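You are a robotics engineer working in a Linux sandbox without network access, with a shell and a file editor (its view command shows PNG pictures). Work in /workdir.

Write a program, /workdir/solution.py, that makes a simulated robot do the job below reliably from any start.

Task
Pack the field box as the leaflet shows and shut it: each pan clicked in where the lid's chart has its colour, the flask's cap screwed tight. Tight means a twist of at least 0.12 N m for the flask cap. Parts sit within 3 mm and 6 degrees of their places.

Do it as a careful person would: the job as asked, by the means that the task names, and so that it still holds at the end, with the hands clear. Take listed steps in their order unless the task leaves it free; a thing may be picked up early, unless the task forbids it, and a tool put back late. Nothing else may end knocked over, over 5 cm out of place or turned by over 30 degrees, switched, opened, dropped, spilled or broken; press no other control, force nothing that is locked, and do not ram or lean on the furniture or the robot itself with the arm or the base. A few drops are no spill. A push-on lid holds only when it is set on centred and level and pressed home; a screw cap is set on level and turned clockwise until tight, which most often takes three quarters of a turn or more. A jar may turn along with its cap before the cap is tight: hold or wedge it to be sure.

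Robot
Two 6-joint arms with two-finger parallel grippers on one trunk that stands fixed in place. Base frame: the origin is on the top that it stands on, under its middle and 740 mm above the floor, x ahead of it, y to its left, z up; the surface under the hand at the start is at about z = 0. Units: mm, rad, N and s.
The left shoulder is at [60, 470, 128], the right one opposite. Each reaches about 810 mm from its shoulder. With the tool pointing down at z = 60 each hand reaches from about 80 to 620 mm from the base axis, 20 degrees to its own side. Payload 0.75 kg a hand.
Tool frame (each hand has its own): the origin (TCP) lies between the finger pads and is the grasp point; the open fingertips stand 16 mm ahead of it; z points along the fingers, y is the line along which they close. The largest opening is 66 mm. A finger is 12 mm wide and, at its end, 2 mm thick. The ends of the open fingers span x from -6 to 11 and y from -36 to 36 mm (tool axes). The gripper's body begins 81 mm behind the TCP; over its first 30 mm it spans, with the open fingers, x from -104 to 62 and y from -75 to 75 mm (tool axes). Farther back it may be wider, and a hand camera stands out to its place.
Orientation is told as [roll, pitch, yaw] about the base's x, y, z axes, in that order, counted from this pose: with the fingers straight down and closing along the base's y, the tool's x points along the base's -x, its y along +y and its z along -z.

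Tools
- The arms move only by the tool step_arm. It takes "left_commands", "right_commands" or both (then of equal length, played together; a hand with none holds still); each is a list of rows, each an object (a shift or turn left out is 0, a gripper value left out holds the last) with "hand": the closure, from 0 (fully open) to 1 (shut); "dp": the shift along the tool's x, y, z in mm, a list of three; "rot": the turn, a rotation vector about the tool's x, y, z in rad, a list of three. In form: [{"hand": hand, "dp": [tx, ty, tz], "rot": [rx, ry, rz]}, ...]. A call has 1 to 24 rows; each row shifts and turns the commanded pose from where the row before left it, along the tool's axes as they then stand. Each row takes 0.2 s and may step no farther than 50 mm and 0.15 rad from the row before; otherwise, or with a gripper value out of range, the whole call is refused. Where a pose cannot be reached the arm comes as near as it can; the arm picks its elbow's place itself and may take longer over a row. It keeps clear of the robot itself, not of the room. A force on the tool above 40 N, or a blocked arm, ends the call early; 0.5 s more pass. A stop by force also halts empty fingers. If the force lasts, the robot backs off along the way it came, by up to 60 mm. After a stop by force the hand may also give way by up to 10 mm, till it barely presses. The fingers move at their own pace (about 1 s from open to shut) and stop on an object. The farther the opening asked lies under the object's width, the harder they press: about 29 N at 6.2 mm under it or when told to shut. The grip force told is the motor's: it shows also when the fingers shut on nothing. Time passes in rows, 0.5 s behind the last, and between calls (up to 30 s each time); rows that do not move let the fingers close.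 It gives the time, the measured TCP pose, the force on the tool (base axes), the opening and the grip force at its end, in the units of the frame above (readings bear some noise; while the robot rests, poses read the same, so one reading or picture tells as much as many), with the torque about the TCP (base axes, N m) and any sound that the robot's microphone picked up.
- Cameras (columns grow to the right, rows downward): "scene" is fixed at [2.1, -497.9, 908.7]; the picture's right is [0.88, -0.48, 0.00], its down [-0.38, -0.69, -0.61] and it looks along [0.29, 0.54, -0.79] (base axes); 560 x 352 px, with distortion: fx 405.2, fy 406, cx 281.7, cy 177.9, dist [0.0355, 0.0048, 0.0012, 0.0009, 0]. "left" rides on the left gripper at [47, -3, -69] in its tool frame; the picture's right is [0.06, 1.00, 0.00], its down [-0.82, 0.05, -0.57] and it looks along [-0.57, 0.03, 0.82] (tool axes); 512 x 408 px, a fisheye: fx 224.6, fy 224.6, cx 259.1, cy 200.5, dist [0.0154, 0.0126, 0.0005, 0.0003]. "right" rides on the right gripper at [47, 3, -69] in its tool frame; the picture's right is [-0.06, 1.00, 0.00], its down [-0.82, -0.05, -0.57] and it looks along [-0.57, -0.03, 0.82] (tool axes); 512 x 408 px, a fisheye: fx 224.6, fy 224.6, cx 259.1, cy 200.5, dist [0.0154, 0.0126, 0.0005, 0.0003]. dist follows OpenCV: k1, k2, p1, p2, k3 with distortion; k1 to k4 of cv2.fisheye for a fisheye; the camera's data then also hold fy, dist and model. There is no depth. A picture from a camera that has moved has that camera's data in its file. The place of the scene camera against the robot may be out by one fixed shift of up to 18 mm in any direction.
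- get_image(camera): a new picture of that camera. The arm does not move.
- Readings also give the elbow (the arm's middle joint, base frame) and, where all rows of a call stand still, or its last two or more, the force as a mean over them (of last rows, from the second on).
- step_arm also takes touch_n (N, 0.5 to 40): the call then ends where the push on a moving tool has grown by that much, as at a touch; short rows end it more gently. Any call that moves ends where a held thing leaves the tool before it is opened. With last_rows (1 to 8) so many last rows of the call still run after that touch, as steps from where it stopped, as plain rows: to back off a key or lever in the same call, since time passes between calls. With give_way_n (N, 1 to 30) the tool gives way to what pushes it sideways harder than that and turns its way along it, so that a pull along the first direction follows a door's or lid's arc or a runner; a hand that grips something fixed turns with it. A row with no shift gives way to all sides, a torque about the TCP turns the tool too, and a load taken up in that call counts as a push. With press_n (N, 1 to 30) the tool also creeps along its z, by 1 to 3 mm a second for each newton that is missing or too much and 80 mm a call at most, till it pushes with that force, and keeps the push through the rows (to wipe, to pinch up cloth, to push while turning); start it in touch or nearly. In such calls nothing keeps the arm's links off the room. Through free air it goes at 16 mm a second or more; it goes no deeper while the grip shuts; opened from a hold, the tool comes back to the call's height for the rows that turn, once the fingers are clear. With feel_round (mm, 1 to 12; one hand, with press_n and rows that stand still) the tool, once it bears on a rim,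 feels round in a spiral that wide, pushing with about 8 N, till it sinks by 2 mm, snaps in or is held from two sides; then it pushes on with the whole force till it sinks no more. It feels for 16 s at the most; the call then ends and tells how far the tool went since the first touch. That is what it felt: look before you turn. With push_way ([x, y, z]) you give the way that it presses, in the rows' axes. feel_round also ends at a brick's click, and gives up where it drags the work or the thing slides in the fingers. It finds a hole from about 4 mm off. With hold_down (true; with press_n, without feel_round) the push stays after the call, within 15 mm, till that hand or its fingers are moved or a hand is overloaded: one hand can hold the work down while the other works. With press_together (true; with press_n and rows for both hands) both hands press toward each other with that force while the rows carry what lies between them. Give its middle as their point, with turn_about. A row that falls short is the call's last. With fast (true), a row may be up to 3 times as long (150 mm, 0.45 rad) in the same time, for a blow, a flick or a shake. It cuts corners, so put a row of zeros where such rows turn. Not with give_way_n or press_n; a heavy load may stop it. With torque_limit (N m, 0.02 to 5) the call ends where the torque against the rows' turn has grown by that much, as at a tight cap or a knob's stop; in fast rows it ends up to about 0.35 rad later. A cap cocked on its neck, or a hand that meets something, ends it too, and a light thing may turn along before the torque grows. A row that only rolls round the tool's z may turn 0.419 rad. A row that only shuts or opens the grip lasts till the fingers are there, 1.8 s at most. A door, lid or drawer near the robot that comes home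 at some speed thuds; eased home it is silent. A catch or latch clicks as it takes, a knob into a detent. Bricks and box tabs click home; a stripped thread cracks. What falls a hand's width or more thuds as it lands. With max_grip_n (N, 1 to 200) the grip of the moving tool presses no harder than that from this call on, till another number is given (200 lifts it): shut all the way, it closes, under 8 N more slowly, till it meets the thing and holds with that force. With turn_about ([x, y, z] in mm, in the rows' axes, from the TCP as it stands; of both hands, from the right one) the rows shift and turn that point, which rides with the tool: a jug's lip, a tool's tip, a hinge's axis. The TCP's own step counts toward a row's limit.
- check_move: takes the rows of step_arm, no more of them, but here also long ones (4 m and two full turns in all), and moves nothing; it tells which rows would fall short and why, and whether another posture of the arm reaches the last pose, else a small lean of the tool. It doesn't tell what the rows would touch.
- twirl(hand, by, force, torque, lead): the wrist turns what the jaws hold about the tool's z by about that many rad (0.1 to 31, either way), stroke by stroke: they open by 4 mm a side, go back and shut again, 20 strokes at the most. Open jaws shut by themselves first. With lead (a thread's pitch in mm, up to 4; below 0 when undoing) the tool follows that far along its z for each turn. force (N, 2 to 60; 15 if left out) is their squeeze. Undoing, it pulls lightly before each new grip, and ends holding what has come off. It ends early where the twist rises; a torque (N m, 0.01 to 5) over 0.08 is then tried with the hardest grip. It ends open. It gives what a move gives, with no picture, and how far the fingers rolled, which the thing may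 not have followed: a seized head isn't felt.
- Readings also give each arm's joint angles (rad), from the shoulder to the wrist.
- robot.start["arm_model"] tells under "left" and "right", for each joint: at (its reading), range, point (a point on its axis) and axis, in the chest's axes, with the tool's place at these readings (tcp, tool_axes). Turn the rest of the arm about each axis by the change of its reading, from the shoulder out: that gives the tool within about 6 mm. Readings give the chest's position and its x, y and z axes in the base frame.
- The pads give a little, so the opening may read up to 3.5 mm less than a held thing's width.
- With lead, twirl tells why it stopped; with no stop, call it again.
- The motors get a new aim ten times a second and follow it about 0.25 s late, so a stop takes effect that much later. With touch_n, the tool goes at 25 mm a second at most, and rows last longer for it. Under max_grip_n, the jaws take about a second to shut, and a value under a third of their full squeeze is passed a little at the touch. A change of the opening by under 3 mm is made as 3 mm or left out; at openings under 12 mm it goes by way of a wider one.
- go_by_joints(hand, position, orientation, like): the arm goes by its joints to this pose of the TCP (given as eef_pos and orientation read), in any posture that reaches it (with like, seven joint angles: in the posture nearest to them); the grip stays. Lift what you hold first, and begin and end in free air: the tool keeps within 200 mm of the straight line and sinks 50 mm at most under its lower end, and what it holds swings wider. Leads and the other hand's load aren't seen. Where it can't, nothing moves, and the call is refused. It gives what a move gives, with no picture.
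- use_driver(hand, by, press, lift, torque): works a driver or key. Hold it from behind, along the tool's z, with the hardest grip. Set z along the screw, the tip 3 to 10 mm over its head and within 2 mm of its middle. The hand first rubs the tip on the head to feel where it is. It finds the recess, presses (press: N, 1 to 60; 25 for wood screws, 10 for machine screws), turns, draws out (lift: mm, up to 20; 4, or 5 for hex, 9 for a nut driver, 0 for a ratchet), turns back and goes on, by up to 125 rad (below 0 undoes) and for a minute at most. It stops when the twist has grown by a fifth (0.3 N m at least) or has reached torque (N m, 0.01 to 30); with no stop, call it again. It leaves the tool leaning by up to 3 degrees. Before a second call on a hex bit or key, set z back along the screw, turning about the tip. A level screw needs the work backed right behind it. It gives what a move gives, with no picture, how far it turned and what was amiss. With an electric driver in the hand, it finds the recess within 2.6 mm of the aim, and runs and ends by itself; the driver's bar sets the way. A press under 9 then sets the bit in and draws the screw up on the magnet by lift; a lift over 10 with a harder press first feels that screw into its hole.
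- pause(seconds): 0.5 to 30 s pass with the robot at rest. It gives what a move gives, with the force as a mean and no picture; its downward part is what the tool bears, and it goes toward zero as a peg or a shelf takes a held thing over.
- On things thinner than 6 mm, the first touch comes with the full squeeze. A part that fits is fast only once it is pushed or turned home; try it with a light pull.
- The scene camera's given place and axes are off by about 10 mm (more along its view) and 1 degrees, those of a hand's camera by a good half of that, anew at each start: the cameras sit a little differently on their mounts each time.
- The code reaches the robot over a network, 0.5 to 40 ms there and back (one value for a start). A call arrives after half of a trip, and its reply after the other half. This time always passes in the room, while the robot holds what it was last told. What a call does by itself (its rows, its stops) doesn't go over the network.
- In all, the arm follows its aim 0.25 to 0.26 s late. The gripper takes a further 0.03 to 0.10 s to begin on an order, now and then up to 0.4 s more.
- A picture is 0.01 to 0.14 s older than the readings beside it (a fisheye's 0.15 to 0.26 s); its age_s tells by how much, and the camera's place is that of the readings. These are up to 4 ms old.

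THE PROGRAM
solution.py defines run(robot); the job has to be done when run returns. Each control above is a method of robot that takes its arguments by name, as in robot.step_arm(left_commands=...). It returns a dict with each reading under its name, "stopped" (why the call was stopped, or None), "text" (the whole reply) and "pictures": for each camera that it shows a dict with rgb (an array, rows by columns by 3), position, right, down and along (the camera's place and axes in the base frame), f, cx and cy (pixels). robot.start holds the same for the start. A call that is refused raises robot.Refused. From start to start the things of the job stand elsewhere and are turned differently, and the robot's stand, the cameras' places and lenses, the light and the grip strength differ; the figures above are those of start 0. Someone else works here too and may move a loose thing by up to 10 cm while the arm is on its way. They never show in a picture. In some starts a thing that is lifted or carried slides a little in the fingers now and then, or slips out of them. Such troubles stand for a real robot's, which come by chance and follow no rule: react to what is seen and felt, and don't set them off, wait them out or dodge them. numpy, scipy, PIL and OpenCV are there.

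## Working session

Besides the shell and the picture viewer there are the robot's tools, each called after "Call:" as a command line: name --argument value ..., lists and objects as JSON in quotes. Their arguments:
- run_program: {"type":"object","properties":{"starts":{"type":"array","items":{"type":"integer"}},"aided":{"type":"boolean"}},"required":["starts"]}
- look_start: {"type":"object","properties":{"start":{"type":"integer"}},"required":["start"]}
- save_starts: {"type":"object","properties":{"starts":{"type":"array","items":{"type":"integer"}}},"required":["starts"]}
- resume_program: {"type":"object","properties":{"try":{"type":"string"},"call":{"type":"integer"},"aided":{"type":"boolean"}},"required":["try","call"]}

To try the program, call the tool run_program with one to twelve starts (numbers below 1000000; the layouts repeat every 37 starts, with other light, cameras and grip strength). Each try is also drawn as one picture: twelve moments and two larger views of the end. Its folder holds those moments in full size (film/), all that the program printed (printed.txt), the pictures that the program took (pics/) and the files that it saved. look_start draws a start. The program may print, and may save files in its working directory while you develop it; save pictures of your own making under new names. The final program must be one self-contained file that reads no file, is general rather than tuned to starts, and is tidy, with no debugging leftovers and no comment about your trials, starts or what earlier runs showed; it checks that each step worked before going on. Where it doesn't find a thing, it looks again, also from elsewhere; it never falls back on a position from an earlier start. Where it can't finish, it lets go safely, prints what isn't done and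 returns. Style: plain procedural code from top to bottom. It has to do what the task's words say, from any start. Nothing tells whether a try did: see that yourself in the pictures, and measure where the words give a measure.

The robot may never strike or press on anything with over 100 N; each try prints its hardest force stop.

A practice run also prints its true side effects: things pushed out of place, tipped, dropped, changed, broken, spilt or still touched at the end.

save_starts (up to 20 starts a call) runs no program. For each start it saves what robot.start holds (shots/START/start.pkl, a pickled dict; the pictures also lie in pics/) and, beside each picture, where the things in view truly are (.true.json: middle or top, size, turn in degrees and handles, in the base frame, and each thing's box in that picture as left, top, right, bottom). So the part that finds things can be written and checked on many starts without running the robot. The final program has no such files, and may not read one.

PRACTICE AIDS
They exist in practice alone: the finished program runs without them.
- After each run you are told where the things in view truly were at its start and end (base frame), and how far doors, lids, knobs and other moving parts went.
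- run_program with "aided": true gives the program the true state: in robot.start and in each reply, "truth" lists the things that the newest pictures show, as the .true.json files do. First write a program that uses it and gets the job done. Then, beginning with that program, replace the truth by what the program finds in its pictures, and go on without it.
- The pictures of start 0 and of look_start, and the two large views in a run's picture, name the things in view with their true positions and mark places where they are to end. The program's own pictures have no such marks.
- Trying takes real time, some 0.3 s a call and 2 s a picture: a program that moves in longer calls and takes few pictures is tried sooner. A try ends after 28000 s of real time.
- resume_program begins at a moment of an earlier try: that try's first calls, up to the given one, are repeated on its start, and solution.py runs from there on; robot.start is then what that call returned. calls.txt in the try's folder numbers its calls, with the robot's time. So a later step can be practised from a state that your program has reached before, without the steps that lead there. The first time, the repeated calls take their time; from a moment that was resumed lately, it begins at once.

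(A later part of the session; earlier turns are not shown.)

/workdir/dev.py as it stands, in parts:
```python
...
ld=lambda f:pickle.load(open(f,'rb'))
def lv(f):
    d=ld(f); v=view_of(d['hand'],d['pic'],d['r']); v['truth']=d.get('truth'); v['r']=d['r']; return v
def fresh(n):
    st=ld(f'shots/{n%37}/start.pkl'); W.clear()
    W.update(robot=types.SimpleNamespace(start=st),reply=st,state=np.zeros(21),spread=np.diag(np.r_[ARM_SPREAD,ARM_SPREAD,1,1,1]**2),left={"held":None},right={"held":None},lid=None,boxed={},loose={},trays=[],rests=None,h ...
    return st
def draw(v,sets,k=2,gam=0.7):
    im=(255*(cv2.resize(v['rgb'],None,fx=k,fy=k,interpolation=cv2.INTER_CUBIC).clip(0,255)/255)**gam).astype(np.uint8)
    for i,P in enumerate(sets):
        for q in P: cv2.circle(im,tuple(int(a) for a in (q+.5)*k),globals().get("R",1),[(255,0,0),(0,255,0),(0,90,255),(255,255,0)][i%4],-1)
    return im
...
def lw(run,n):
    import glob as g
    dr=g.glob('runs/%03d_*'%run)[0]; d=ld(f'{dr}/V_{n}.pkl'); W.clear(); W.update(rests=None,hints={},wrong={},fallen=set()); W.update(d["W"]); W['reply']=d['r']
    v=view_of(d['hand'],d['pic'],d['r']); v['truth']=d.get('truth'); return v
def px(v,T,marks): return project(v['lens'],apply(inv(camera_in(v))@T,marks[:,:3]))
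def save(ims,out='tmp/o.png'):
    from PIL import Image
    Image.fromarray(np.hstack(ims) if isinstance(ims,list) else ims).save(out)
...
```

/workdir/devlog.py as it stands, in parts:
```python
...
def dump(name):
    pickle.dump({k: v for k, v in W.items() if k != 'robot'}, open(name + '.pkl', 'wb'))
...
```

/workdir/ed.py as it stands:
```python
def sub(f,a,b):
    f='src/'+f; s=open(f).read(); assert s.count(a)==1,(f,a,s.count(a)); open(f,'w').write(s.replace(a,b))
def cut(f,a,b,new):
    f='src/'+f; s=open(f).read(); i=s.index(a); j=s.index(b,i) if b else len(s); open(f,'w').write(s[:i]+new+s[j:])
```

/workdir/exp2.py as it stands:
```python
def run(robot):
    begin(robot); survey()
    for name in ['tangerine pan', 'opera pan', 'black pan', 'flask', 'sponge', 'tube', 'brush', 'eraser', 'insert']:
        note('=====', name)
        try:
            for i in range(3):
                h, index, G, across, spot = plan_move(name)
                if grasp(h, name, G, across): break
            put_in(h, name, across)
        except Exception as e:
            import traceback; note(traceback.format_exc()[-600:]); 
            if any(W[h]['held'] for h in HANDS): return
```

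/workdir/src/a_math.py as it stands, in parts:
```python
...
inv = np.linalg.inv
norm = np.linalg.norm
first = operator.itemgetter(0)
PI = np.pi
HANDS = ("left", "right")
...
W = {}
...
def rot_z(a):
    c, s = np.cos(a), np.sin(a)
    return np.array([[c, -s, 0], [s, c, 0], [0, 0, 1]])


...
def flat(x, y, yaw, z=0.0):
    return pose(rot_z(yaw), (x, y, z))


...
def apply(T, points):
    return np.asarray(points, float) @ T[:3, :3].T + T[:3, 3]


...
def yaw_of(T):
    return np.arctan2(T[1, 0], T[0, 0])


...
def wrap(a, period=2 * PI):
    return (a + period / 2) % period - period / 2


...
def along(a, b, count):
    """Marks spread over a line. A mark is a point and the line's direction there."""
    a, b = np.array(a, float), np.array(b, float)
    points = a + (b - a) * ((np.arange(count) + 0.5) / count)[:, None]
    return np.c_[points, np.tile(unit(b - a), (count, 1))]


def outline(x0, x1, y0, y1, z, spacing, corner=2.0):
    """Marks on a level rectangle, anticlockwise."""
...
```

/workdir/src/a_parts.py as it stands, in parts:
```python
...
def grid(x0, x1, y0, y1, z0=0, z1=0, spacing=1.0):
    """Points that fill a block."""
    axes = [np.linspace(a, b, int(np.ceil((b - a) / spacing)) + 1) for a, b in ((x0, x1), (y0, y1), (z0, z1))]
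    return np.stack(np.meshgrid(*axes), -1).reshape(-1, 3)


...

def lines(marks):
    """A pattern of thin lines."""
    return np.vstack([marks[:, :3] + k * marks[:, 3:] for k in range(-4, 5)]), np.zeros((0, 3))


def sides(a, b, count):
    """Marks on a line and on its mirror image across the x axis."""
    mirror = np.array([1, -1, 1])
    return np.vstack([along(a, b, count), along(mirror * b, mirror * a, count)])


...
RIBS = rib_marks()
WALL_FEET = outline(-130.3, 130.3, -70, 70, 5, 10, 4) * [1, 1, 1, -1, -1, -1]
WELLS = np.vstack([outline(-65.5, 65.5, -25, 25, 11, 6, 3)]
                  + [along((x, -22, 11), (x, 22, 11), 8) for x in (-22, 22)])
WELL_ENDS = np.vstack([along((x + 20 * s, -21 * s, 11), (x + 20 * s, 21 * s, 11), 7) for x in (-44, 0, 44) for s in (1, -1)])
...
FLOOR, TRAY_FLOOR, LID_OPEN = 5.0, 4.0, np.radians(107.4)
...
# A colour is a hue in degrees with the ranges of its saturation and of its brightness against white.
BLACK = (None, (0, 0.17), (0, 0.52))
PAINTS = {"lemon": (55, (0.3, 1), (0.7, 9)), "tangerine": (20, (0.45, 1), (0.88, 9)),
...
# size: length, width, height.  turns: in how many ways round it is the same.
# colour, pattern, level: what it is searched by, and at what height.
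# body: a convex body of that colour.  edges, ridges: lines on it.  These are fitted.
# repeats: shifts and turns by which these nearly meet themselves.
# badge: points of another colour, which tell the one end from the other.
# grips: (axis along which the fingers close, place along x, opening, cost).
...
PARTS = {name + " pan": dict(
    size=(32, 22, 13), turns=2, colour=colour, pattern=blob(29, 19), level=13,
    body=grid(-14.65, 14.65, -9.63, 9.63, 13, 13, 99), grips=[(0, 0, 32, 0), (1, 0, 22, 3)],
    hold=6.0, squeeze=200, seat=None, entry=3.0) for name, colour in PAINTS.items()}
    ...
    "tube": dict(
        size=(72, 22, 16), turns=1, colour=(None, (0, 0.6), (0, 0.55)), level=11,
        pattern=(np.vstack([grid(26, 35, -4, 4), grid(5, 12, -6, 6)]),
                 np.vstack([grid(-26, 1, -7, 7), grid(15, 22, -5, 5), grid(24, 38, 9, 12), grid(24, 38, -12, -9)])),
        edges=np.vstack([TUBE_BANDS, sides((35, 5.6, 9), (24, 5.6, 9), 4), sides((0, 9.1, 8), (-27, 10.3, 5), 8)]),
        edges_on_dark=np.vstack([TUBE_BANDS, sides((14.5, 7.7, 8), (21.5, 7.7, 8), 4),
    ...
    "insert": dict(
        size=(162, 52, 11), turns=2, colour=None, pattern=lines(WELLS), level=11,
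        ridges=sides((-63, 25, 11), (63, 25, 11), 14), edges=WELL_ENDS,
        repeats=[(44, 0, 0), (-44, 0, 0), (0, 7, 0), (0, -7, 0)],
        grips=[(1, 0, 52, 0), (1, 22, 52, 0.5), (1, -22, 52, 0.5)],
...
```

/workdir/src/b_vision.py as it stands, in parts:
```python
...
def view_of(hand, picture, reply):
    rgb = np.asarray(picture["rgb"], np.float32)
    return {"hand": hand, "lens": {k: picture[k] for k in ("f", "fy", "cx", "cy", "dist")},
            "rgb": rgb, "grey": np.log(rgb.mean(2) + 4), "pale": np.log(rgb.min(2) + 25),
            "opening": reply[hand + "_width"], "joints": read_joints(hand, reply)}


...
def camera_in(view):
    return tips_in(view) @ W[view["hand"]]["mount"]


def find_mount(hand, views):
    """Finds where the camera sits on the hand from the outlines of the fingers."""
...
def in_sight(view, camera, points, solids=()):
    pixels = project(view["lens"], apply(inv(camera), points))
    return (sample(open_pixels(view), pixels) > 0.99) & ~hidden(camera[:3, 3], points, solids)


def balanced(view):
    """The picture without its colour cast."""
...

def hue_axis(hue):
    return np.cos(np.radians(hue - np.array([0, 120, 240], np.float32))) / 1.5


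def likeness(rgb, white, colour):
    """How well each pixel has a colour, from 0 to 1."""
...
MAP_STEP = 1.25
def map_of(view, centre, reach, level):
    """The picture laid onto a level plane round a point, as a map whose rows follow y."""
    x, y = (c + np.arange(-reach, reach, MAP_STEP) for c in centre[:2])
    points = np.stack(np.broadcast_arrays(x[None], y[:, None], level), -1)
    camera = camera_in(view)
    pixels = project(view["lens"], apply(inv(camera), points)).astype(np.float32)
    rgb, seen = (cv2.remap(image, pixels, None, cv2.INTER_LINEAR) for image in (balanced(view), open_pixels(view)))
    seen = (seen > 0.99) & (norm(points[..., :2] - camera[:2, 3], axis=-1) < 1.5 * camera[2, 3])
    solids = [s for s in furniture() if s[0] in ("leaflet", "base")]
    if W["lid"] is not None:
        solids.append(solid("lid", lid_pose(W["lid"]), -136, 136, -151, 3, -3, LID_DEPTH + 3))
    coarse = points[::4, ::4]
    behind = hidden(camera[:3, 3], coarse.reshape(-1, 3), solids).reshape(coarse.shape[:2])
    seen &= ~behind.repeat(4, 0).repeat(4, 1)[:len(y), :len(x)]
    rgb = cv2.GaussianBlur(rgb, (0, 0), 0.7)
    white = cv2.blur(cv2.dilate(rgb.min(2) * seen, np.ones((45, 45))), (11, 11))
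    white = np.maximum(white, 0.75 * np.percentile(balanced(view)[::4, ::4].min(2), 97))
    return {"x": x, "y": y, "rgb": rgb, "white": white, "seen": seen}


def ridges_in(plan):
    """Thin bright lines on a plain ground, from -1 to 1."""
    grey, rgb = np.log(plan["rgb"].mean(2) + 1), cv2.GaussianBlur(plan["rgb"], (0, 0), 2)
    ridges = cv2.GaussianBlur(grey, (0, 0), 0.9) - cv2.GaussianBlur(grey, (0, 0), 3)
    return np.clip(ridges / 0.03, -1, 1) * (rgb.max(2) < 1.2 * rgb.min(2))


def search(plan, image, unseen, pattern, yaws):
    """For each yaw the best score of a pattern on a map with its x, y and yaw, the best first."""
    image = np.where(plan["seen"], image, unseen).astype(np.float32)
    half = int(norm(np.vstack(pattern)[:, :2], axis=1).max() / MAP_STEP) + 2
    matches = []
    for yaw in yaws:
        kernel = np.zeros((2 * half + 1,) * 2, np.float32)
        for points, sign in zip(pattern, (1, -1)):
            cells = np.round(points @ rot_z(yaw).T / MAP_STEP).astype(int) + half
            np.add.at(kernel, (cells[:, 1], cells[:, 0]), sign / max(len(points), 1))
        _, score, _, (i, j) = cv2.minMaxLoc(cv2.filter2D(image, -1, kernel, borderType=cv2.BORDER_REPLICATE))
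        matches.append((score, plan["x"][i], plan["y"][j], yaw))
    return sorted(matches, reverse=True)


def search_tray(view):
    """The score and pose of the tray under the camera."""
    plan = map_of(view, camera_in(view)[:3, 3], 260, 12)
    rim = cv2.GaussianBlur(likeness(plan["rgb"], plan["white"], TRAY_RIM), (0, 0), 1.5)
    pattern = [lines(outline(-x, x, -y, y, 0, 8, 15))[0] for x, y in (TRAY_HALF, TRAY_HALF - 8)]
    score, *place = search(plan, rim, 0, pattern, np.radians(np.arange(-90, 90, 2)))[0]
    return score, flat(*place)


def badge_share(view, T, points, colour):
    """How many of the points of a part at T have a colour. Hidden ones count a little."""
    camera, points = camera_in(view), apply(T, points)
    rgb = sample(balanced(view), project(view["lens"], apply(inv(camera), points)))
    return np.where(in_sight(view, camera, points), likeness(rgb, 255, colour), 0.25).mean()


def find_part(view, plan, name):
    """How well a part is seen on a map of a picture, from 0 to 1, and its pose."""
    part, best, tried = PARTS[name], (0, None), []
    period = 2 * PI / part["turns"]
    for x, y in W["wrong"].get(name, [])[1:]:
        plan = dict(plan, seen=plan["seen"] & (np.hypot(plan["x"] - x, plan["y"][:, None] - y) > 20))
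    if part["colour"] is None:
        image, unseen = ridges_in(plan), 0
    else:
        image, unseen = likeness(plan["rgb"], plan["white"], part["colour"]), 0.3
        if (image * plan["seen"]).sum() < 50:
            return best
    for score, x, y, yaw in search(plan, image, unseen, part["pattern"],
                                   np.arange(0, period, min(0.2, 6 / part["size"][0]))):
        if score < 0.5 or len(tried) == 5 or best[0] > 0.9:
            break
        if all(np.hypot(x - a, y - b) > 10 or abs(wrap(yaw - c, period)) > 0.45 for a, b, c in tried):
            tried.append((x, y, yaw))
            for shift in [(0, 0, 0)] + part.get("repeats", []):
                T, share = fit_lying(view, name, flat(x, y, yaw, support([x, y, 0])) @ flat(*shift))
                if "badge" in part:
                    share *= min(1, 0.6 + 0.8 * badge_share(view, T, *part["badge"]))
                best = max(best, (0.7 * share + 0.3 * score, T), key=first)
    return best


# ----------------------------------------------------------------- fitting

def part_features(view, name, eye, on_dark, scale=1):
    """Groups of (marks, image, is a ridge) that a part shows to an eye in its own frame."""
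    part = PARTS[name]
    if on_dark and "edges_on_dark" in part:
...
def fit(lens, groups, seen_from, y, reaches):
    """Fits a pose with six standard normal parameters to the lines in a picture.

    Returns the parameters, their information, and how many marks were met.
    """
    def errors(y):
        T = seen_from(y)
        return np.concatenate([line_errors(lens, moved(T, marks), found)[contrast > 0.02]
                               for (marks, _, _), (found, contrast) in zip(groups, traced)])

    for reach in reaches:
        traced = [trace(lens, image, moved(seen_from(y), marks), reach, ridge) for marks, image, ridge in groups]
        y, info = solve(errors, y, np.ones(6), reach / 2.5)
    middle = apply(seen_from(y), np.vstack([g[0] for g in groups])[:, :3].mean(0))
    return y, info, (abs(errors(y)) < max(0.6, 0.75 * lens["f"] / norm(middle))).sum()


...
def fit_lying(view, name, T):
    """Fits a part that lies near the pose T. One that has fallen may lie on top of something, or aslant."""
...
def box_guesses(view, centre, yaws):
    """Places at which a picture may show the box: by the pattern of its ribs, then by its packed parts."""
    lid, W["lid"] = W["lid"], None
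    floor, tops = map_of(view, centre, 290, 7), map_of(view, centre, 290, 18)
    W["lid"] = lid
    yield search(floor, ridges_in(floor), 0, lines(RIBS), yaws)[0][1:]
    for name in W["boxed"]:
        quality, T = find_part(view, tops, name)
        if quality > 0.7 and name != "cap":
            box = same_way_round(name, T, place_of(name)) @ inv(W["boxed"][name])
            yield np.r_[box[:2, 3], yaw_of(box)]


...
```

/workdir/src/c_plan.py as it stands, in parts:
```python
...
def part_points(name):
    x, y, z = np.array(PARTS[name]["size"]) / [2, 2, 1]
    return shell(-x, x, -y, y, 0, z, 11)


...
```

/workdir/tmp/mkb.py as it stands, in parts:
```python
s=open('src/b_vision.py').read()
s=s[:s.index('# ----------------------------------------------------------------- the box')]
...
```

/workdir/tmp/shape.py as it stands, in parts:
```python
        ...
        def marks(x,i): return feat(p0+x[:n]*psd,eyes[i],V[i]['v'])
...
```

```bash
cd /workdir && cat > tmp/a.py <<'E'
exec(open('dev.py').read())
note=lambda *a:None
def hsv(rgb,white):
    return [float(a) for a in (np.degrees(np.arctan2(rgb@hue_axis(90),rgb@hue_axis(0))).round(0),(1-rgb.min()/rgb.max()).round(2),(rgb.max()/white).round(2))]
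ims=[]
v=lw(35,39); S=dict(W)
for n in (0,1,11,12,19,20):
    v=lw(35,n); W.update(state=S['state'],left=S['left'],lid=S['lid'],trays=S['trays'])
    T=flat(155.26,292.93,np.radians(29.8))
    T,sh=fit_lying(v,'black pan',T)
    plan=map_of(v,T[:3,3],60,16)
    out=[]
    for x in (0,25,-25):
        p=apply(T,[0,x,0]); i,j=int((p[0]-plan['x'][0])/MAP_STEP+.5),int((p[1]-plan['y'][0])/MAP_STEP+.5)
        out.append(hsv(plan['rgb'][j-1:j+2,i-1:i+2].mean((0,1)),plan['white'][j,i]))
    L=likeness(plan['rgb'],plan['white'],BLACK)
    print(n,round(sh,2),np.round(out,2).tolist(),search(plan,L,.3,PARTS['black pan']['pattern'],np.arange(0,PI,.2))[0][0],find_part(v,plan,'black pan')[0])
    ims.append(cv2.resize(np.vstack([plan['rgb'].clip(0,255),np.repeat(L[...,None]*255,3,2)*plan['seen'][...,None]]).astype(np.uint8),None,fx=3,fy=3))
save(ims)
E
python3 tmp/a.py
```

```text
0 0.41 [[-115.0, 0.06, 0.34], [156.0, 0.14, 0.75], [155.0, 0.13, 0.78]] 0.8484870195388794 0.5366049468517303
1 0 [[0.0, nan, 0.0], [0.0, nan, 0.0], [0.0, nan, 0.0]] 1.145526784540607e-08 0
11 0.19 [[-118.0, 0.05, 0.35], [158.0, 0.14, 0.75], [153.0, 0.13, 0.79]] 0.8583557605743408 0.482949149608612
12 0.41 [[-130.0, 0.07, 0.37], [157.0, 0.14, 0.75], [149.0, 0.14, 0.76]] 0.8184016942977905 0.5501993954181671
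19 0.47 [[-124.0, 0.06, 0.32], [163.0, 0.16, 0.86], [160.0, 0.14, 0.75]] 0.8554797768592834 0.5841984093189239
20 0.57 [[-117.0, 0.06, 0.31], [160.0, 0.14, 0.8], [155.0, 0.13, 0.67]] 0.7983884215354919 0.6397454261779785/workdir/tmp/a.py:4: RuntimeWarning: invalid value encountered in scalar divide
  return [float(a) for a in (np.degrees(np.arctan2(rgb@hue_axis(90),rgb@hue_axis(0))).round(0),(1-rgb.min()/rgb.max()).round(2),(rgb.max()/white).round(2))]
```

View /workdir/tmp/o.png

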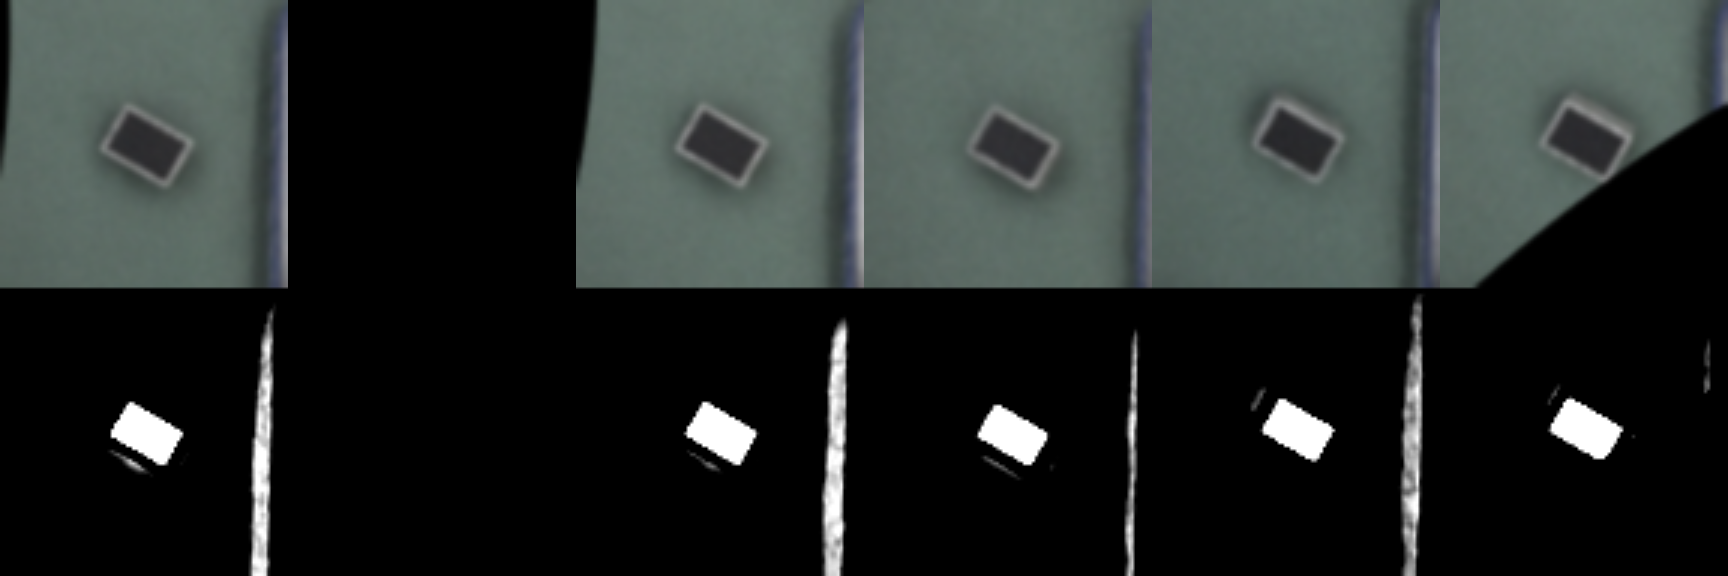

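```bash
cd /workdir && cat > tmp/e.py <<'E'
from ed import *
# layers in the search
cut('b_vision.py','def search(plan','def search_tray','''def search(plan, layers, yaws):
    """For each yaw the best score of a pattern on a map with its x, y and yaw, the best first.

    A layer of the pattern is an image, its value where nothing is seen, and the points that
    count for and against it.
    """
    half = int(max(norm(np.vstack(points)[:, :2], axis=1).max() for _, _, points in layers) / MAP_STEP) + 2
    images = [np.where(plan["seen"], image, unseen).astype(np.float32) for image, unseen, _ in layers]
    matches = []
    for yaw in yaws:
        scores = 0
        for image, (_, _, pattern) in zip(images, layers):
            kernel = np.zeros((2 * half + 1,) * 2, np.float32)
            for points, sign in zip(pattern, (1, -1)):
                cells = np.round(points @ rot_z(yaw).T / MAP_STEP).astype(int) + half
                np.add.at(kernel, (cells[:, 1], cells[:, 0]), sign / max(len(points), 1))
            scores += cv2.filter2D(image, -1, kernel, borderType=cv2.BORDER_REPLICATE)
        _, score, _, (i, j) = cv2.minMaxLoc(scores)
        matches.append((score / len(layers), plan["x"][i], plan["y"][j], yaw))
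    return sorted(matches, reverse=True)


''')
sub('b_vision.py','search(plan, rim, 0, pattern, np','search(plan, [(rim, 0, pattern)], np')
sub('b_vision.py','search(floor, ridges_in(floor), 0, lines(RIBS), yaws)','search(floor, [(ridges_in(floor), 0, lines(RIBS))], yaws)')
cut('b_vision.py','''    if part["colour"] is None:
        image, unseen''','''        if score < 0.5 or len(tried)''','''    layers = [(ridges_in(plan), 0, pattern) if colour is None
              else (likeness(plan["rgb"], plan["white"], colour), 0.3, pattern)
              for colour, pattern in [(part["colour"], part["pattern"])] + part.get("trim", [])]
    if (abs(layers[0][0]) * plan["seen"]).sum() < 20:
        return best
    for score, x, y, yaw in search(plan, layers, np.arange(0, period, min(0.2, 6 / part["size"][0]))):
''')
cut('a_parts.py','''        size=(72, 22, 16)''','''        edges=np.vstack([TUBE''','''        size=(72, 22, 16), turns=1, colour=(-147, (0.1, 0.5), (0.15, 0.65)), level=11,
        pattern=(grid(7, 12, -5, 5), np.vstack([grid(-26, 1, -7, 7), grid(17, 22, -5, 5)])),
        trim=[(WHITE, (grid(-25, 2, -6, 6), np.vstack([grid(7, 12, -5, 5), grid(26, 34, -3, 3)]))),
              (BLACK, (grid(26, 34, -3, 3), grid(-25, 2, -6, 6)))],
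''')
sub('a_parts.py','BLACK = (None, (0, 0.17), (0, 0.52))','BLACK, WHITE = (None, (0, 0.17), (0, 0.52)), (None, (0, 0.17), (0.7, 9))')
sub('a_parts.py','# colour, pattern, level: what it is searched by, and at what height.','# colour, pattern, level: what it is searched by, and at what height.  trim: further colours and patterns.')
sub('b_vision.py','< max(0.6, 0.75 * lens["f"] / norm(middle))','< max(BLUR, 0.75 * lens["f"] / norm(middle))')
sub('b_vision.py','''# ----------------------------------------------------------------- fitting
''','''# ----------------------------------------------------------------- fitting

BLUR = 1.0

''')
E
python3 tmp/e.py
cat > tmp/det.py <<'E'
exec(open('dev.py').read())
import sys
note=lambda *a:None
BLUR=float(sys.argv[1]); names=sys.argv[2:] or list(PARTS)
res={}
for run,last,ns in ((32,11,(0,1,2,3)),(33,11,(0,1,2,3)),(34,11,(0,1,2,3)),(35,39,(0,1,2,3,11,12,19))):
    lw(run,last); S=dict(W)
    for n in ns:
        v=lw(run,n); W.update({k:S[k] for k in ('state','left','right','lid','trays','loose')}); W['rests']=None
        plan=map_of(v,camera_in(v)[:3,3],220,16)
        for name in names:
            if name not in W['loose']: continue
            P=W['loose'][name]
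            q,T=find_part(v,plan,name)
            ok=T is not None and norm((T-P)[:2,3])<12 and (PARTS[name]['turns']>1 or abs(wrap(yaw_of(T)-yaw_of(P)))<.5)
            r=res.setdefault(name,{}).setdefault(run,[0,0])
            if ok:
                r[0]=max(r[0],q)
                p2=dict(plan,seen=plan['seen']&(np.hypot(plan['x']-P[0,3],plan['y'][:,None]-P[1,3])>PARTS[name]['size'][0]/2+10))
                q,T=find_part(v,p2,name)
            r[1]=max(r[1],q)
for k,r in res.items(): print('%-16s'%k,' '.join('%.2f/%.2f'%tuple(x) for x in r.values()))
E
(python3 tmp/det.py 0.6 > tmp/d06.txt 2>&1 & python3 tmp/det.py 1.0 > tmp/d10.txt 2>&1; wait); paste tmp/d06.txt tmp/d10.txt
```

```text
tangerine pan    0.99/0.00 0.99/0.00 0.98/0.00	tangerine pan    0.99/0.00 0.99/0.00 0.98/0.00
vermilion pan    0.98/0.00 0.95/0.00 0.98/0.00	vermilion pan    0.98/0.00 0.95/0.00 0.98/0.00
opera pan        1.00/0.00 1.00/0.00 1.00/0.00	opera pan        1.00/0.00 1.00/0.00 1.00/0.00
mauve pan        0.99/0.00 0.99/0.00 0.99/0.00	mauve pan        0.99/0.00 0.99/0.00 0.99/0.00
azure pan        0.99/0.00 0.99/0.00 0.99/0.00	azure pan        0.99/0.00 0.99/0.00 0.99/0.00
lagoon pan       0.98/0.00 0.98/0.00 0.97/0.00	lagoon pan       0.98/0.00 0.98/0.00 0.97/0.00
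leaf green pan   0.97/0.00 0.97/0.00 0.96/0.00	leaf green pan   0.97/0.00 0.97/0.00 0.96/0.00
earth brown pan  0.98/0.00 0.98/0.00 0.93/0.00	earth brown pan  0.98/0.00 0.98/0.00 0.93/0.00
black pan        0.53/0.46 0.98/0.44 0.58/0.44	black pan        0.92/0.56 0.98/0.48 0.96/0.50
flask            0.80/0.00 0.87/0.00 0.77/0.00	flask            0.86/0.00 0.88/0.00 0.81/0.00
cap              1.00/0.34 1.00/0.56 0.99/0.42	cap              1.00/0.34 1.00/0.62 0.99/0.51
sponge           0.70/0.00 0.88/0.00 0.71/0.00	sponge           0.79/0.00 0.96/0.00 0.82/0.00
tube             0.74/0.42 0.75/0.42 0.83/0.40	tube             0.79/0.43 0.84/0.48 0.87/0.41
brush            0.91/0.00 0.00/0.90 0.87/0.00	brush            0.92/0.00 0.00/0.96 0.92/0.00
eraser           0.96/0.00 0.94/0.00 0.87/0.00	eraser           0.99/0.00 0.99/0.00 0.93/0.00
insert           0.83/0.42 0.55/0.55 0.78/0.59	insert           0.89/0.50 0.58/0.62 0.79/0.60
lemon pan        1.00/0.00 1.00/0.00	lemon pan        1.00/0.00 1.00/0.00
```

```bash
cd /workdir && cat > tmp/a.py <<'E'
exec(open('dev.py').read())
note=lambda *a:None
ims=[]
for run,last in ((33,12),(34,12),(35,39),(32,14)):
    lw(run,last); S=dict(W); print(run,len(S['loose']))
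    if 'insert' not in S['loose']: continue
    for n in (2,3):
        v=lw(run,n); W.update({k:S[k] for k in ('state','left','right','lid','trays','loose')}); W['rests']=None
        P=W['loose']['insert']
        plan=map_of(v,camera_in(v)[:3,3],220,16)
        q,T=find_part(v,plan,'insert')
        T2,s2=fit_lying(v,'insert',P)
        print(run,n,round(q,2),None if T is None else (inv(P)@T)[:3,3],round(s2,2),(inv(P)@T2)[:3,3],[t['centre'] for t in v['truth'] if 'insert' in t['name']],P[:3,3])
        if run==34: ims.append(draw(v,[px(v,P,WELL_ENDS)]+([px(v,T,WELL_ENDS)] if T is not None else []),k=2))
save(ims)
E
python3 tmp/a.py
```

```text
33 16
33 2 0.8 [0.64 1.9  4.91] 0.71 [1.34 0.27 0.4 ] [[271.0, -279.0, 10.0]] [ 270.74 -278.14   -0.73]
33 3 0.89 [-0.41  1.36  4.36] 0.91 [0.19 2.02 0.53] [[271.0, -279.0, 10.0]] [ 270.74 -278.14   -0.73]
34 16
34 2 0.58 [ 0.56  0.02 -0.05] 0.5 [0.55 0.1  0.19] [[249.0, -262.0, 10.0]] [ 248.81 -271.13    4.26]
34 3 0.58 [ 13.15 -13.28   0.12] 0.52 [3.12 0.15 0.  ] [[249.0, -262.0, 10.0]] [ 248.81 -271.13    4.26]
35 17
35 2 0.6 [35.64  0.17  0.09] 0.71 [ 0.88 -0.03 -0.  ] [[282.0, -195.0, 10.0]] [ 283.58 -194.47    3.76]
35 3 0.79 [ 0.21  0.02 -0.04] 0.83 [ 0.29  0.06 -0.25] [[282.0, -195.0, 10.0]] [ 283.58 -194.47    3.76]
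32 16
32 2 0.57 [28.67  0.03  3.21] 0.75 [-1.01 -1.79  0.24] [[316.0, -222.0, 10.0]] [ 320.42 -219.77    0.77]
32 3 0.95 [-0.7   0.03  3.4 ] 0.93 [0.15 0.   0.76] [[316.0, -222.0, 10.0]] [ 320.42 -219.77    0.77]
```

View /workdir/tmp/o.png

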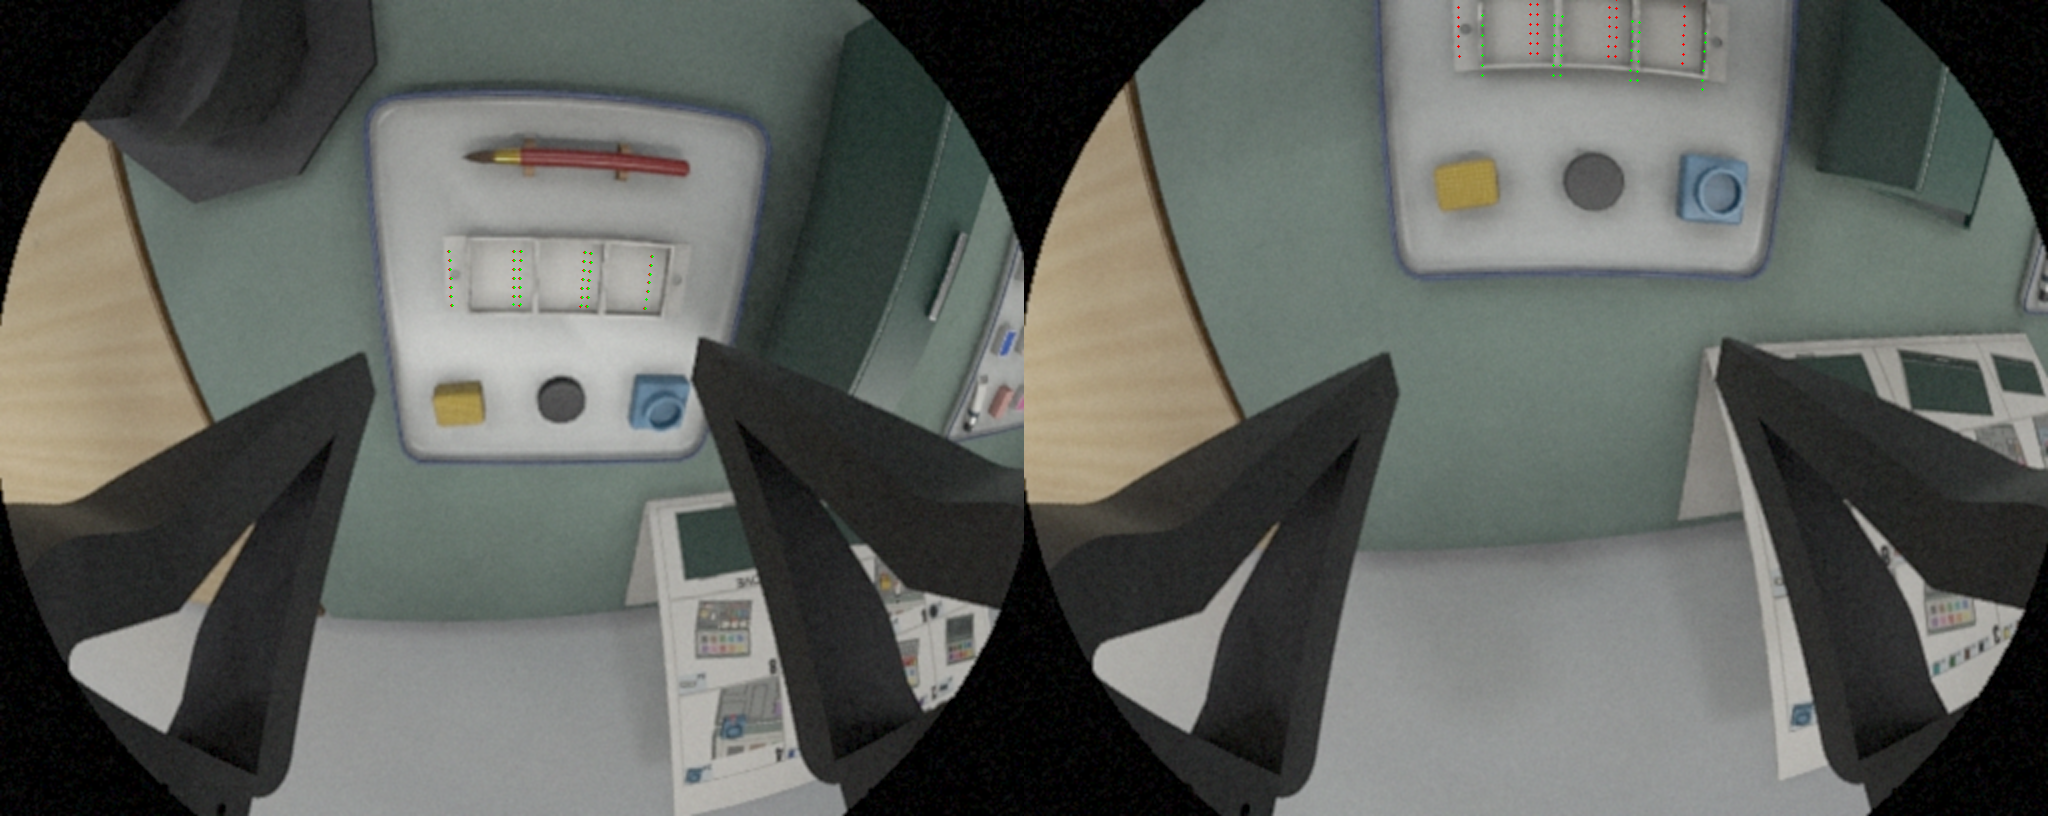

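```bash
cd /workdir && cat > tmp/mkviews.py <<'E'
exec(open('dev.py').read())
note=lambda *a:None
out=[]
for n in (0,1,4,9,15,25):
    st=fresh(n); vs=[lv(f'runs/010_start{n}/S_{k}.pkl') for k in range(7)]
    for h in HANDS:
        find_mount(h,[view_of(h,st['pictures'][h],st)]+[v for v in vs if v['hand']==h][:2])
    S={k:x for k,x in W.items() if k!='robot'}
    out+=[(('S',n,k),v,S) for k,v in enumerate(vs)]
for run,last,ns in ((32,14,range(0,11)),(33,12,range(0,11)),(34,12,range(0,11)),(35,39,range(0,39))):
    lw(run,last); S=dict(W); S['rests']=None; S['lid']=LID_OPEN
    for n in ns: out.append(((run,n),lw(run,n),S))
pickle.dump(out,open('tmp/views.pkl','wb')); print(len(out))
E
python3 tmp/mkviews.py
cat > tmp/a.py <<'E'
exec(open('dev.py').read())
note=lambda *a:None
import sys
V=ld('tmp/views.pkl')
rim=np.vstack([outline(-65,65,-25,25,11,6,3)]+[along((x,-22,11),(x,22,11),8) for x in (-22,22)])
inner=np.vstack([outline(x-18.5,x+18.5,-22.5,22.5,11,6,3) for x in (-44,0,44)])
cross=np.vstack([along((x,-20,11),(x,20,11),8) for x in (-65,-22,22,65)])
pats={'old':lines(WELLS),'neg':(lines(rim)[0],lines(inner)[0]),'negx':(lines(np.vstack([rim,cross]))[0],lines(inner)[0])}
for key,v,S in V:
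    W.clear(); W.update(S); W['reply']=v.get('r')
    t=[x for x in v['truth'] or [] if 'insert' in x['name']]
    if not t: continue
    cam=camera_in(v); c=np.array(t[0]['centre'])
    if norm(c[:2]-cam[:2,3])>230: continue
    plan=map_of(v,cam[:3,3],220,16); out=[]
    vis=in_sight(v,cam,apply(flat(*c[:2],np.radians(t[0]['yaw'])),WELL_ENDS[:,:3])).mean()
    for k,p in pats.items():
        PARTS['insert']['pattern']=p
        s=search(plan,[(ridges_in(plan),0,p)],np.arange(0,PI,6/162))[0]
        T,sh=fit_lying(v,'insert',flat(*s[1:],4))
        out.append('%s %.2f %.2f %s'%(k,s[0],sh,apply(inv(flat(*c[:2],np.radians(t[0]['yaw']))),T[:3,3])[:2].round(0)))
    print(key,'%.1f'%vis,' | '.join(out))
E
python3 tmp/a.py
```

```text
114Traceback (most recent call last):
  File "/workdir/tmp/a.py", line 20, in <module>
    T,sh=fit_lying(v,'insert',flat(*s[1:],4))
         ~~~~~~~~~^^^^^^^^^^^^^^^^^^^^^^^^^^^
  File "src/b_vision.py", line 324, in fit_lying
    found, share = fit_part(view, name, T, [5, 5, depth, 0.01, 0.01, 0.3])
                   ~~~~~~~~^^^^^^^^^^^^^^^^^^^^^^^^^^^^^^^^^^^^^^^^^^^^^^^
  File "src/b_vision.py", line 311, in fit_part
    groups = in_view(view, placed(y), groups, lid_solids() + covers(name))
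                                              ~~~~~~~~~~^^
  File "src/a_parts.py", line 152, in lid_solids
    T = lid_pose(W["lid"])
  File "src/a_parts.py", line 148, in lid_pose
    return box_pose() @ pose(rot_x(-angle), (0, 74.5, 13))
                                   ^^^^^^
TypeError: bad operand type for unary -: 'NoneType'
```

```bash
cd /workdir && sed -i "s/W.clear(); W.update(S); W\['reply'\]=v.get('r')/W.clear(); W.update(S); W['reply']=v.get('r')\n    if W['lid'] is None: W['lid']=LID_OPEN; W['state']=W['state'].copy(); W['state'][18]=2000/" tmp/a.py && python3 tmp/a.py
```

```text
('S', 0, 0) 0.8 old 0.67 0.49 [ 49. -17.] | neg 0.52 0.21 [  38. -149.] | negx 0.50 0.30 [  5. -59.]
('S', 0, 1) 1.0 old 0.81 0.91 [ -5. -10.] | neg 1.31 0.91 [ -5. -10.] | negx 1.26 0.91 [ -5. -10.]
('S', 0, 2) 0.5 old 0.61 0.21 [-42.  79.] | neg 0.88 0.56 [-171.   35.] | negx 0.92 0.56 [-171.   35.]
('S', 1, 0) 1.0 old 0.68 0.24 [-41. -84.] | neg 0.90 0.81 [12. -4.] | negx 0.81 0.81 [12. -4.]
('S', 1, 1) 0.3 old 0.53 0.11 [-42.  37.] | neg 0.55 0.27 [-168.  205.] | negx 0.50 0.61 [2. 7.]
('S', 1, 2) 0.0 old 0.68 0.33 [-341.  138.] | neg 1.12 0.80 [-303.  -31.] | negx 1.18 0.80 [-303.  -31.]
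('S', 4, 0) 1.0 old 0.73 0.47 [-12.  11.] | neg 0.81 0.63 [ 1. 10.] | negx 0.60 0.63 [ 1. 10.]
('S', 4, 1) 0.8 old 0.72 0.98 [2. 9.] | neg 1.12 0.98 [2. 9.] | negx 1.17 0.98 [2. 9.]
('S', 9, 0) 1.0 old 0.72 0.57 [15. 12.] | neg 0.96 0.81 [ 8. 12.] | negx 0.85 0.81 [ 8. 12.]
('S', 9, 1) 0.5 old 0.57 0.17 [-30.  24.] | neg 0.65 0.49 [14. 17.] | negx 0.75 0.47 [14. 16.]
('S', 9, 2) 0.0 old 0.71 0.27 [-307.   29.] | neg 0.96 0.84 [-272. -142.] | negx 0.98 0.84 [-272. -142.]
('S', 15, 0) 1.0 old 0.68 0.31 [-35. -76.] | neg 0.76 0.64 [ 9. 12.] | negx 0.65 0.50 [53. 14.]
('S', 15, 1) 1.0 old 0.81 0.99 [13.  3.] | neg 1.35 0.99 [13.  3.] | negx 1.31 0.99 [13.  3.]
('S', 25, 0) 0.8 old 0.72 0.17 [17. 33.] | neg 0.70 0.68 [6. 2.] | negx 0.60 0.68 [6. 2.]
('S', 25, 1) 1.0 old 0.75 0.56 [10.  0.] | neg 1.11 0.86 [3. 1.] | negx 1.04 0.86 [3. 1.]
('S', 25, 2) 0.5 old 0.74 0.29 [ 0. 91.] | neg 0.82 0.53 [-356.   72.] | negx 0.86 0.53 [-356.   72.]
(32, 2) 0.9 old 0.62 0.53 [13.  4.] | neg 0.66 0.68 [-0. -4.] | negx 0.58 0.68 [-0. -4.]
(32, 3) 1.0 old 0.99 0.93 [-1.  4.] | neg 1.55 0.93 [-1.  4.] | negx 1.55 0.93 [-1.  4.]
(32, 10) 0.0 old 0.54 0.23 [-93.  78.] | neg 0.77 0.52 [-335.   72.] | negx 0.82 0.44 [-179.   52.]
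(33, 2) 1.0 old 0.75 0.83 [-2. -2.] | neg 0.95 0.83 [-2. -2.] | negx 0.84 0.83 [-2. -2.]
(33, 3) 1.0 old 0.74 0.95 [-0. -2.] | neg 1.13 0.95 [-0. -2.] | negx 1.14 0.95 [-0. -2.]
(34, 2) 1.0 old 0.77 0.50 [9. 1.] | neg 1.03 0.76 [-4.  1.] | negx 0.90 0.76 [-4.  1.]
(34, 3) 0.8 old 0.65 0.22 [ 6. 12.] | neg 0.94 1.00 [-4.  0.] | negx 0.96 1.00 [-4.  0.]
(34, 10) 0.0 old 0.75 0.26 [-314.   21.] | neg 0.85 0.49 [-284. -143.] | negx 0.83 0.61 [-284. -155.]
(35, 2) 0.8 old 0.64 0.57 [7. 1.] | neg 0.56 0.43 [-2. -7.] | negx 0.57 0.43 [-2. -7.]
(35, 3) 1.0 old 0.70 0.83 [-1.  1.] | neg 1.23 0.83 [-1.  1.] | negx 1.23 0.83 [-1.  1.]
(35, 9) 0.1 old 0.61 0.36 [-348.  -96.] | neg 0.80 0.57 [-305. -138.] | negx 0.85 0.57 [-305. -138.]
(35, 10) 0.2 old 0.62 0.18 [-348.  160.] | neg 0.61 0.29 [-303.   29.] | negx 0.60 0.29 [-303.   29.]
(35, 15) 1.0 old 0.64 0.21 [-22. -79.] | neg 0.50 0.27 [-36.  -7.] | negx 0.52 0.47 [41.  4.]
(35, 16) 1.0 old 0.69 0.54 [7. 2.] | neg 0.79 0.70 [-2.  2.] | negx 0.76 0.70 [-2.  2.]
(35, 17) 0.3 old 0.54 0.23 [ 54. -72.] | neg 0.48 0.20 [ -6. 176.] | negx 0.40 0.20 [ -6. 176.]
(35, 18) 0.4 old 0.55 0.23 [-44. 122.] | neg 0.49 0.20 [-52. 172.] | negx 0.47 0.29 [41. 12.]
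(35, 23) 0.8 old 0.74 0.61 [-47.   2.] | neg 0.93 0.61 [-47.   2.] | negx 0.91 0.61 [-47.   2.]
(35, 24) 1.0 old 0.70 0.49 [-16.   0.] | neg 0.76 0.66 [-1.  0.] | negx 0.64 0.49 [43.  0.]
(35, 25) 1.0 old 0.75 0.90 [-2.  2.] | neg 1.28 0.90 [-2.  2.] | negx 1.27 0.90 [-2.  2.]
(35, 26) 1.0 old 0.63 0.80 [-1.  0.] | neg 1.17 0.80 [-1.  0.] | negx 1.14 0.80 [-1.  0.]
```

```bash
cd /workdir && cat > tmp/e.py <<'E'
from ed import *
cut('a_parts.py','WELLS = np.vstack','WELL_ENDS','''WELL_RIMS = np.vstack([outline(-65, 65, -25, 25, 11, 6, 3)] + [along((x, -22, 11), (x, 22, 11), 8) for x in (-22, 22)])
WELL_WALLS = np.vstack([outline(x - 18.5, x + 18.5, -22.5, 22.5, 11, 6, 3) for x in (-44, 0, 44)])
''')
cut('a_parts.py','def lines(marks)','def sides','''def lines(marks):
    """Points all along the lines that marks stand for."""
    return np.vstack([marks[:, :3] + k * marks[:, 3:] for k in range(-4, 5)])


''')
sub('a_parts.py','pattern=lines(WELLS)','pattern=(lines(WELL_RIMS), lines(WELL_WALLS))')
sub('a_parts.py','''repeats=[(44, 0, 0), (-44, 0, 0), (0, 7, 0), (0, -7, 0)],''','''repeats=[(44, 0, 0), (-44, 0, 0)], badge=(grid(-60, 60, -18, 18, 5, 5, 6), (None, (0, 0.2), (0.55, 9))),''')
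sub('a_parts.py','which tell the one end from the other.','which tell it from its likes and the one end from the other.')
sub('b_vision.py','[lines(outline(-x, x, -y, y, 0, 8, 15))[0] for','[lines(outline(-x, x, -y, y, 0, 8, 15)) for')
sub('b_vision.py','(ridges_in(floor), 0, lines(RIBS))','(ridges_in(floor), 0, [lines(RIBS)])')
sub('b_vision.py','sign / max(len(points), 1))','sign / len(points))')
sub('b_vision.py','''    white = np.maximum(white, 0.75 * np.percentile(balanced(view)[::4, ::4].min(2), 97))
    return {"x": x, "y": y, "rgb": rgb, "white": white, "seen": seen}''','''    return {"x": x, "y": y, "rgb": rgb, "white": np.maximum(white, 0.75 * white_of(view)), "seen": seen}''')
sub('b_vision.py','def hue_axis','''def white_of(view):
    return np.percentile(balanced(view)[::4, ::4].min(2), 97)


def hue_axis''')
sub('b_vision.py','likeness(rgb, 255, colour), 0.25)','likeness(rgb, white_of(view), colour), 0.25)')
sub('b_vision.py','0.3 * score, T)','0.3 * min(score, 1), T)')
E
python3 tmp/e.py
cat > tmp/a.py <<'E'
exec(open('dev.py').read())
note=lambda *a:None
import sys
V=ld('tmp/views.pkl')
name=sys.argv[1]; out=[]; false=[]
for key,v,S in V:
    W.clear(); W.update(S); W['reply']=v.get('r')
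    if W['lid'] is None: W['lid']=LID_OPEN; W['state']=W['state'].copy(); W['state'][18]=2000
    t=[x for x in v['truth'] or [] if name in x['name']]
    cam=camera_in(v)
    plan=map_of(v,cam[:3,3],220,16)
    q,T=find_part(v,plan,name)
    if t:
        c=np.array(t[0]['centre']); P=flat(*c[:2],np.radians(t[0]['yaw']),4)
        vis=in_sight(v,cam,apply(P,part_points(name))).mean()*(norm(c[:2]-cam[:2,3])<200)
    ok=bool(t) and T is not None and norm(T[:2,3]-c[:2])<(25 if key[0]=='S' else 12)
    if ok: out.append('%.2f'%q)
    elif t and vis>0.8: out.append('MISS%s%.2f'%(key,q))
    if not ok and q>0.55: false.append('%s%.2f'%(key,q))
print(name,' '.join(out)); print('  false',' '.join(false))
E
(python3 tmp/a.py insert > tmp/d06.txt 2>&1 & python3 tmp/a.py tube > tmp/d10.txt 2>&1; wait); cat tmp/d06.txt tmp/d10.txt
```

```text
insert 0.85 0.78 0.65 1.00 0.85 0.64 0.66 0.96 0.90 0.71 0.71 0.95 0.75 0.87 0.97 0.83 0.98 0.47 0.88 MISS(35, 15)0.00 0.73 0.86 0.69 0.93 0.86
  false ('S', 0, 2)0.58 ('S', 0, 3)0.56 ('S', 0, 5)0.63 ('S', 0, 6)0.63 ('S', 1, 2)0.71 ('S', 4, 5)0.68 ('S', 4, 6)0.73 ('S', 9, 2)0.67 ('S', 9, 5)0.62 ('S', 15, 5)0.63 ('S', 15, 6)0.58 ('S', 25, 0)0.70 ('S', 25, 5)0.63 ('S', 25, 6)0.56 (32, 1)0.59 (32, 5)0.60 (32, 6)0.73 (32, 8)0.69 (32, 10)0.56 (33, 4)0.70 (33, 5)0.62 (33, 6)0.66 (33, 7)0.67 (33, 8)0.78 (34, 4)0.57 (34, 6)0.70 (34, 7)0.64 (34, 9)0.62 (35, 4)0.62 (35, 6)0.59 (35, 13)0.61 (35, 19)0.61 (35, 20)0.57 (35, 28)0.60 (35, 30)0.62
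tube 0.77 0.78 0.88 0.84 0.82 0.90 MISS('S', 15, 3)0.41 0.78 0.72 0.67 0.79 0.84 0.80 0.69 0.77 0.87 0.71 0.84 0.68 0.85 0.80 0.63 0.80 0.68 0.78
  false ('S', 15, 5)0.69 (33, 5)0.62 (35, 32)0.63
```

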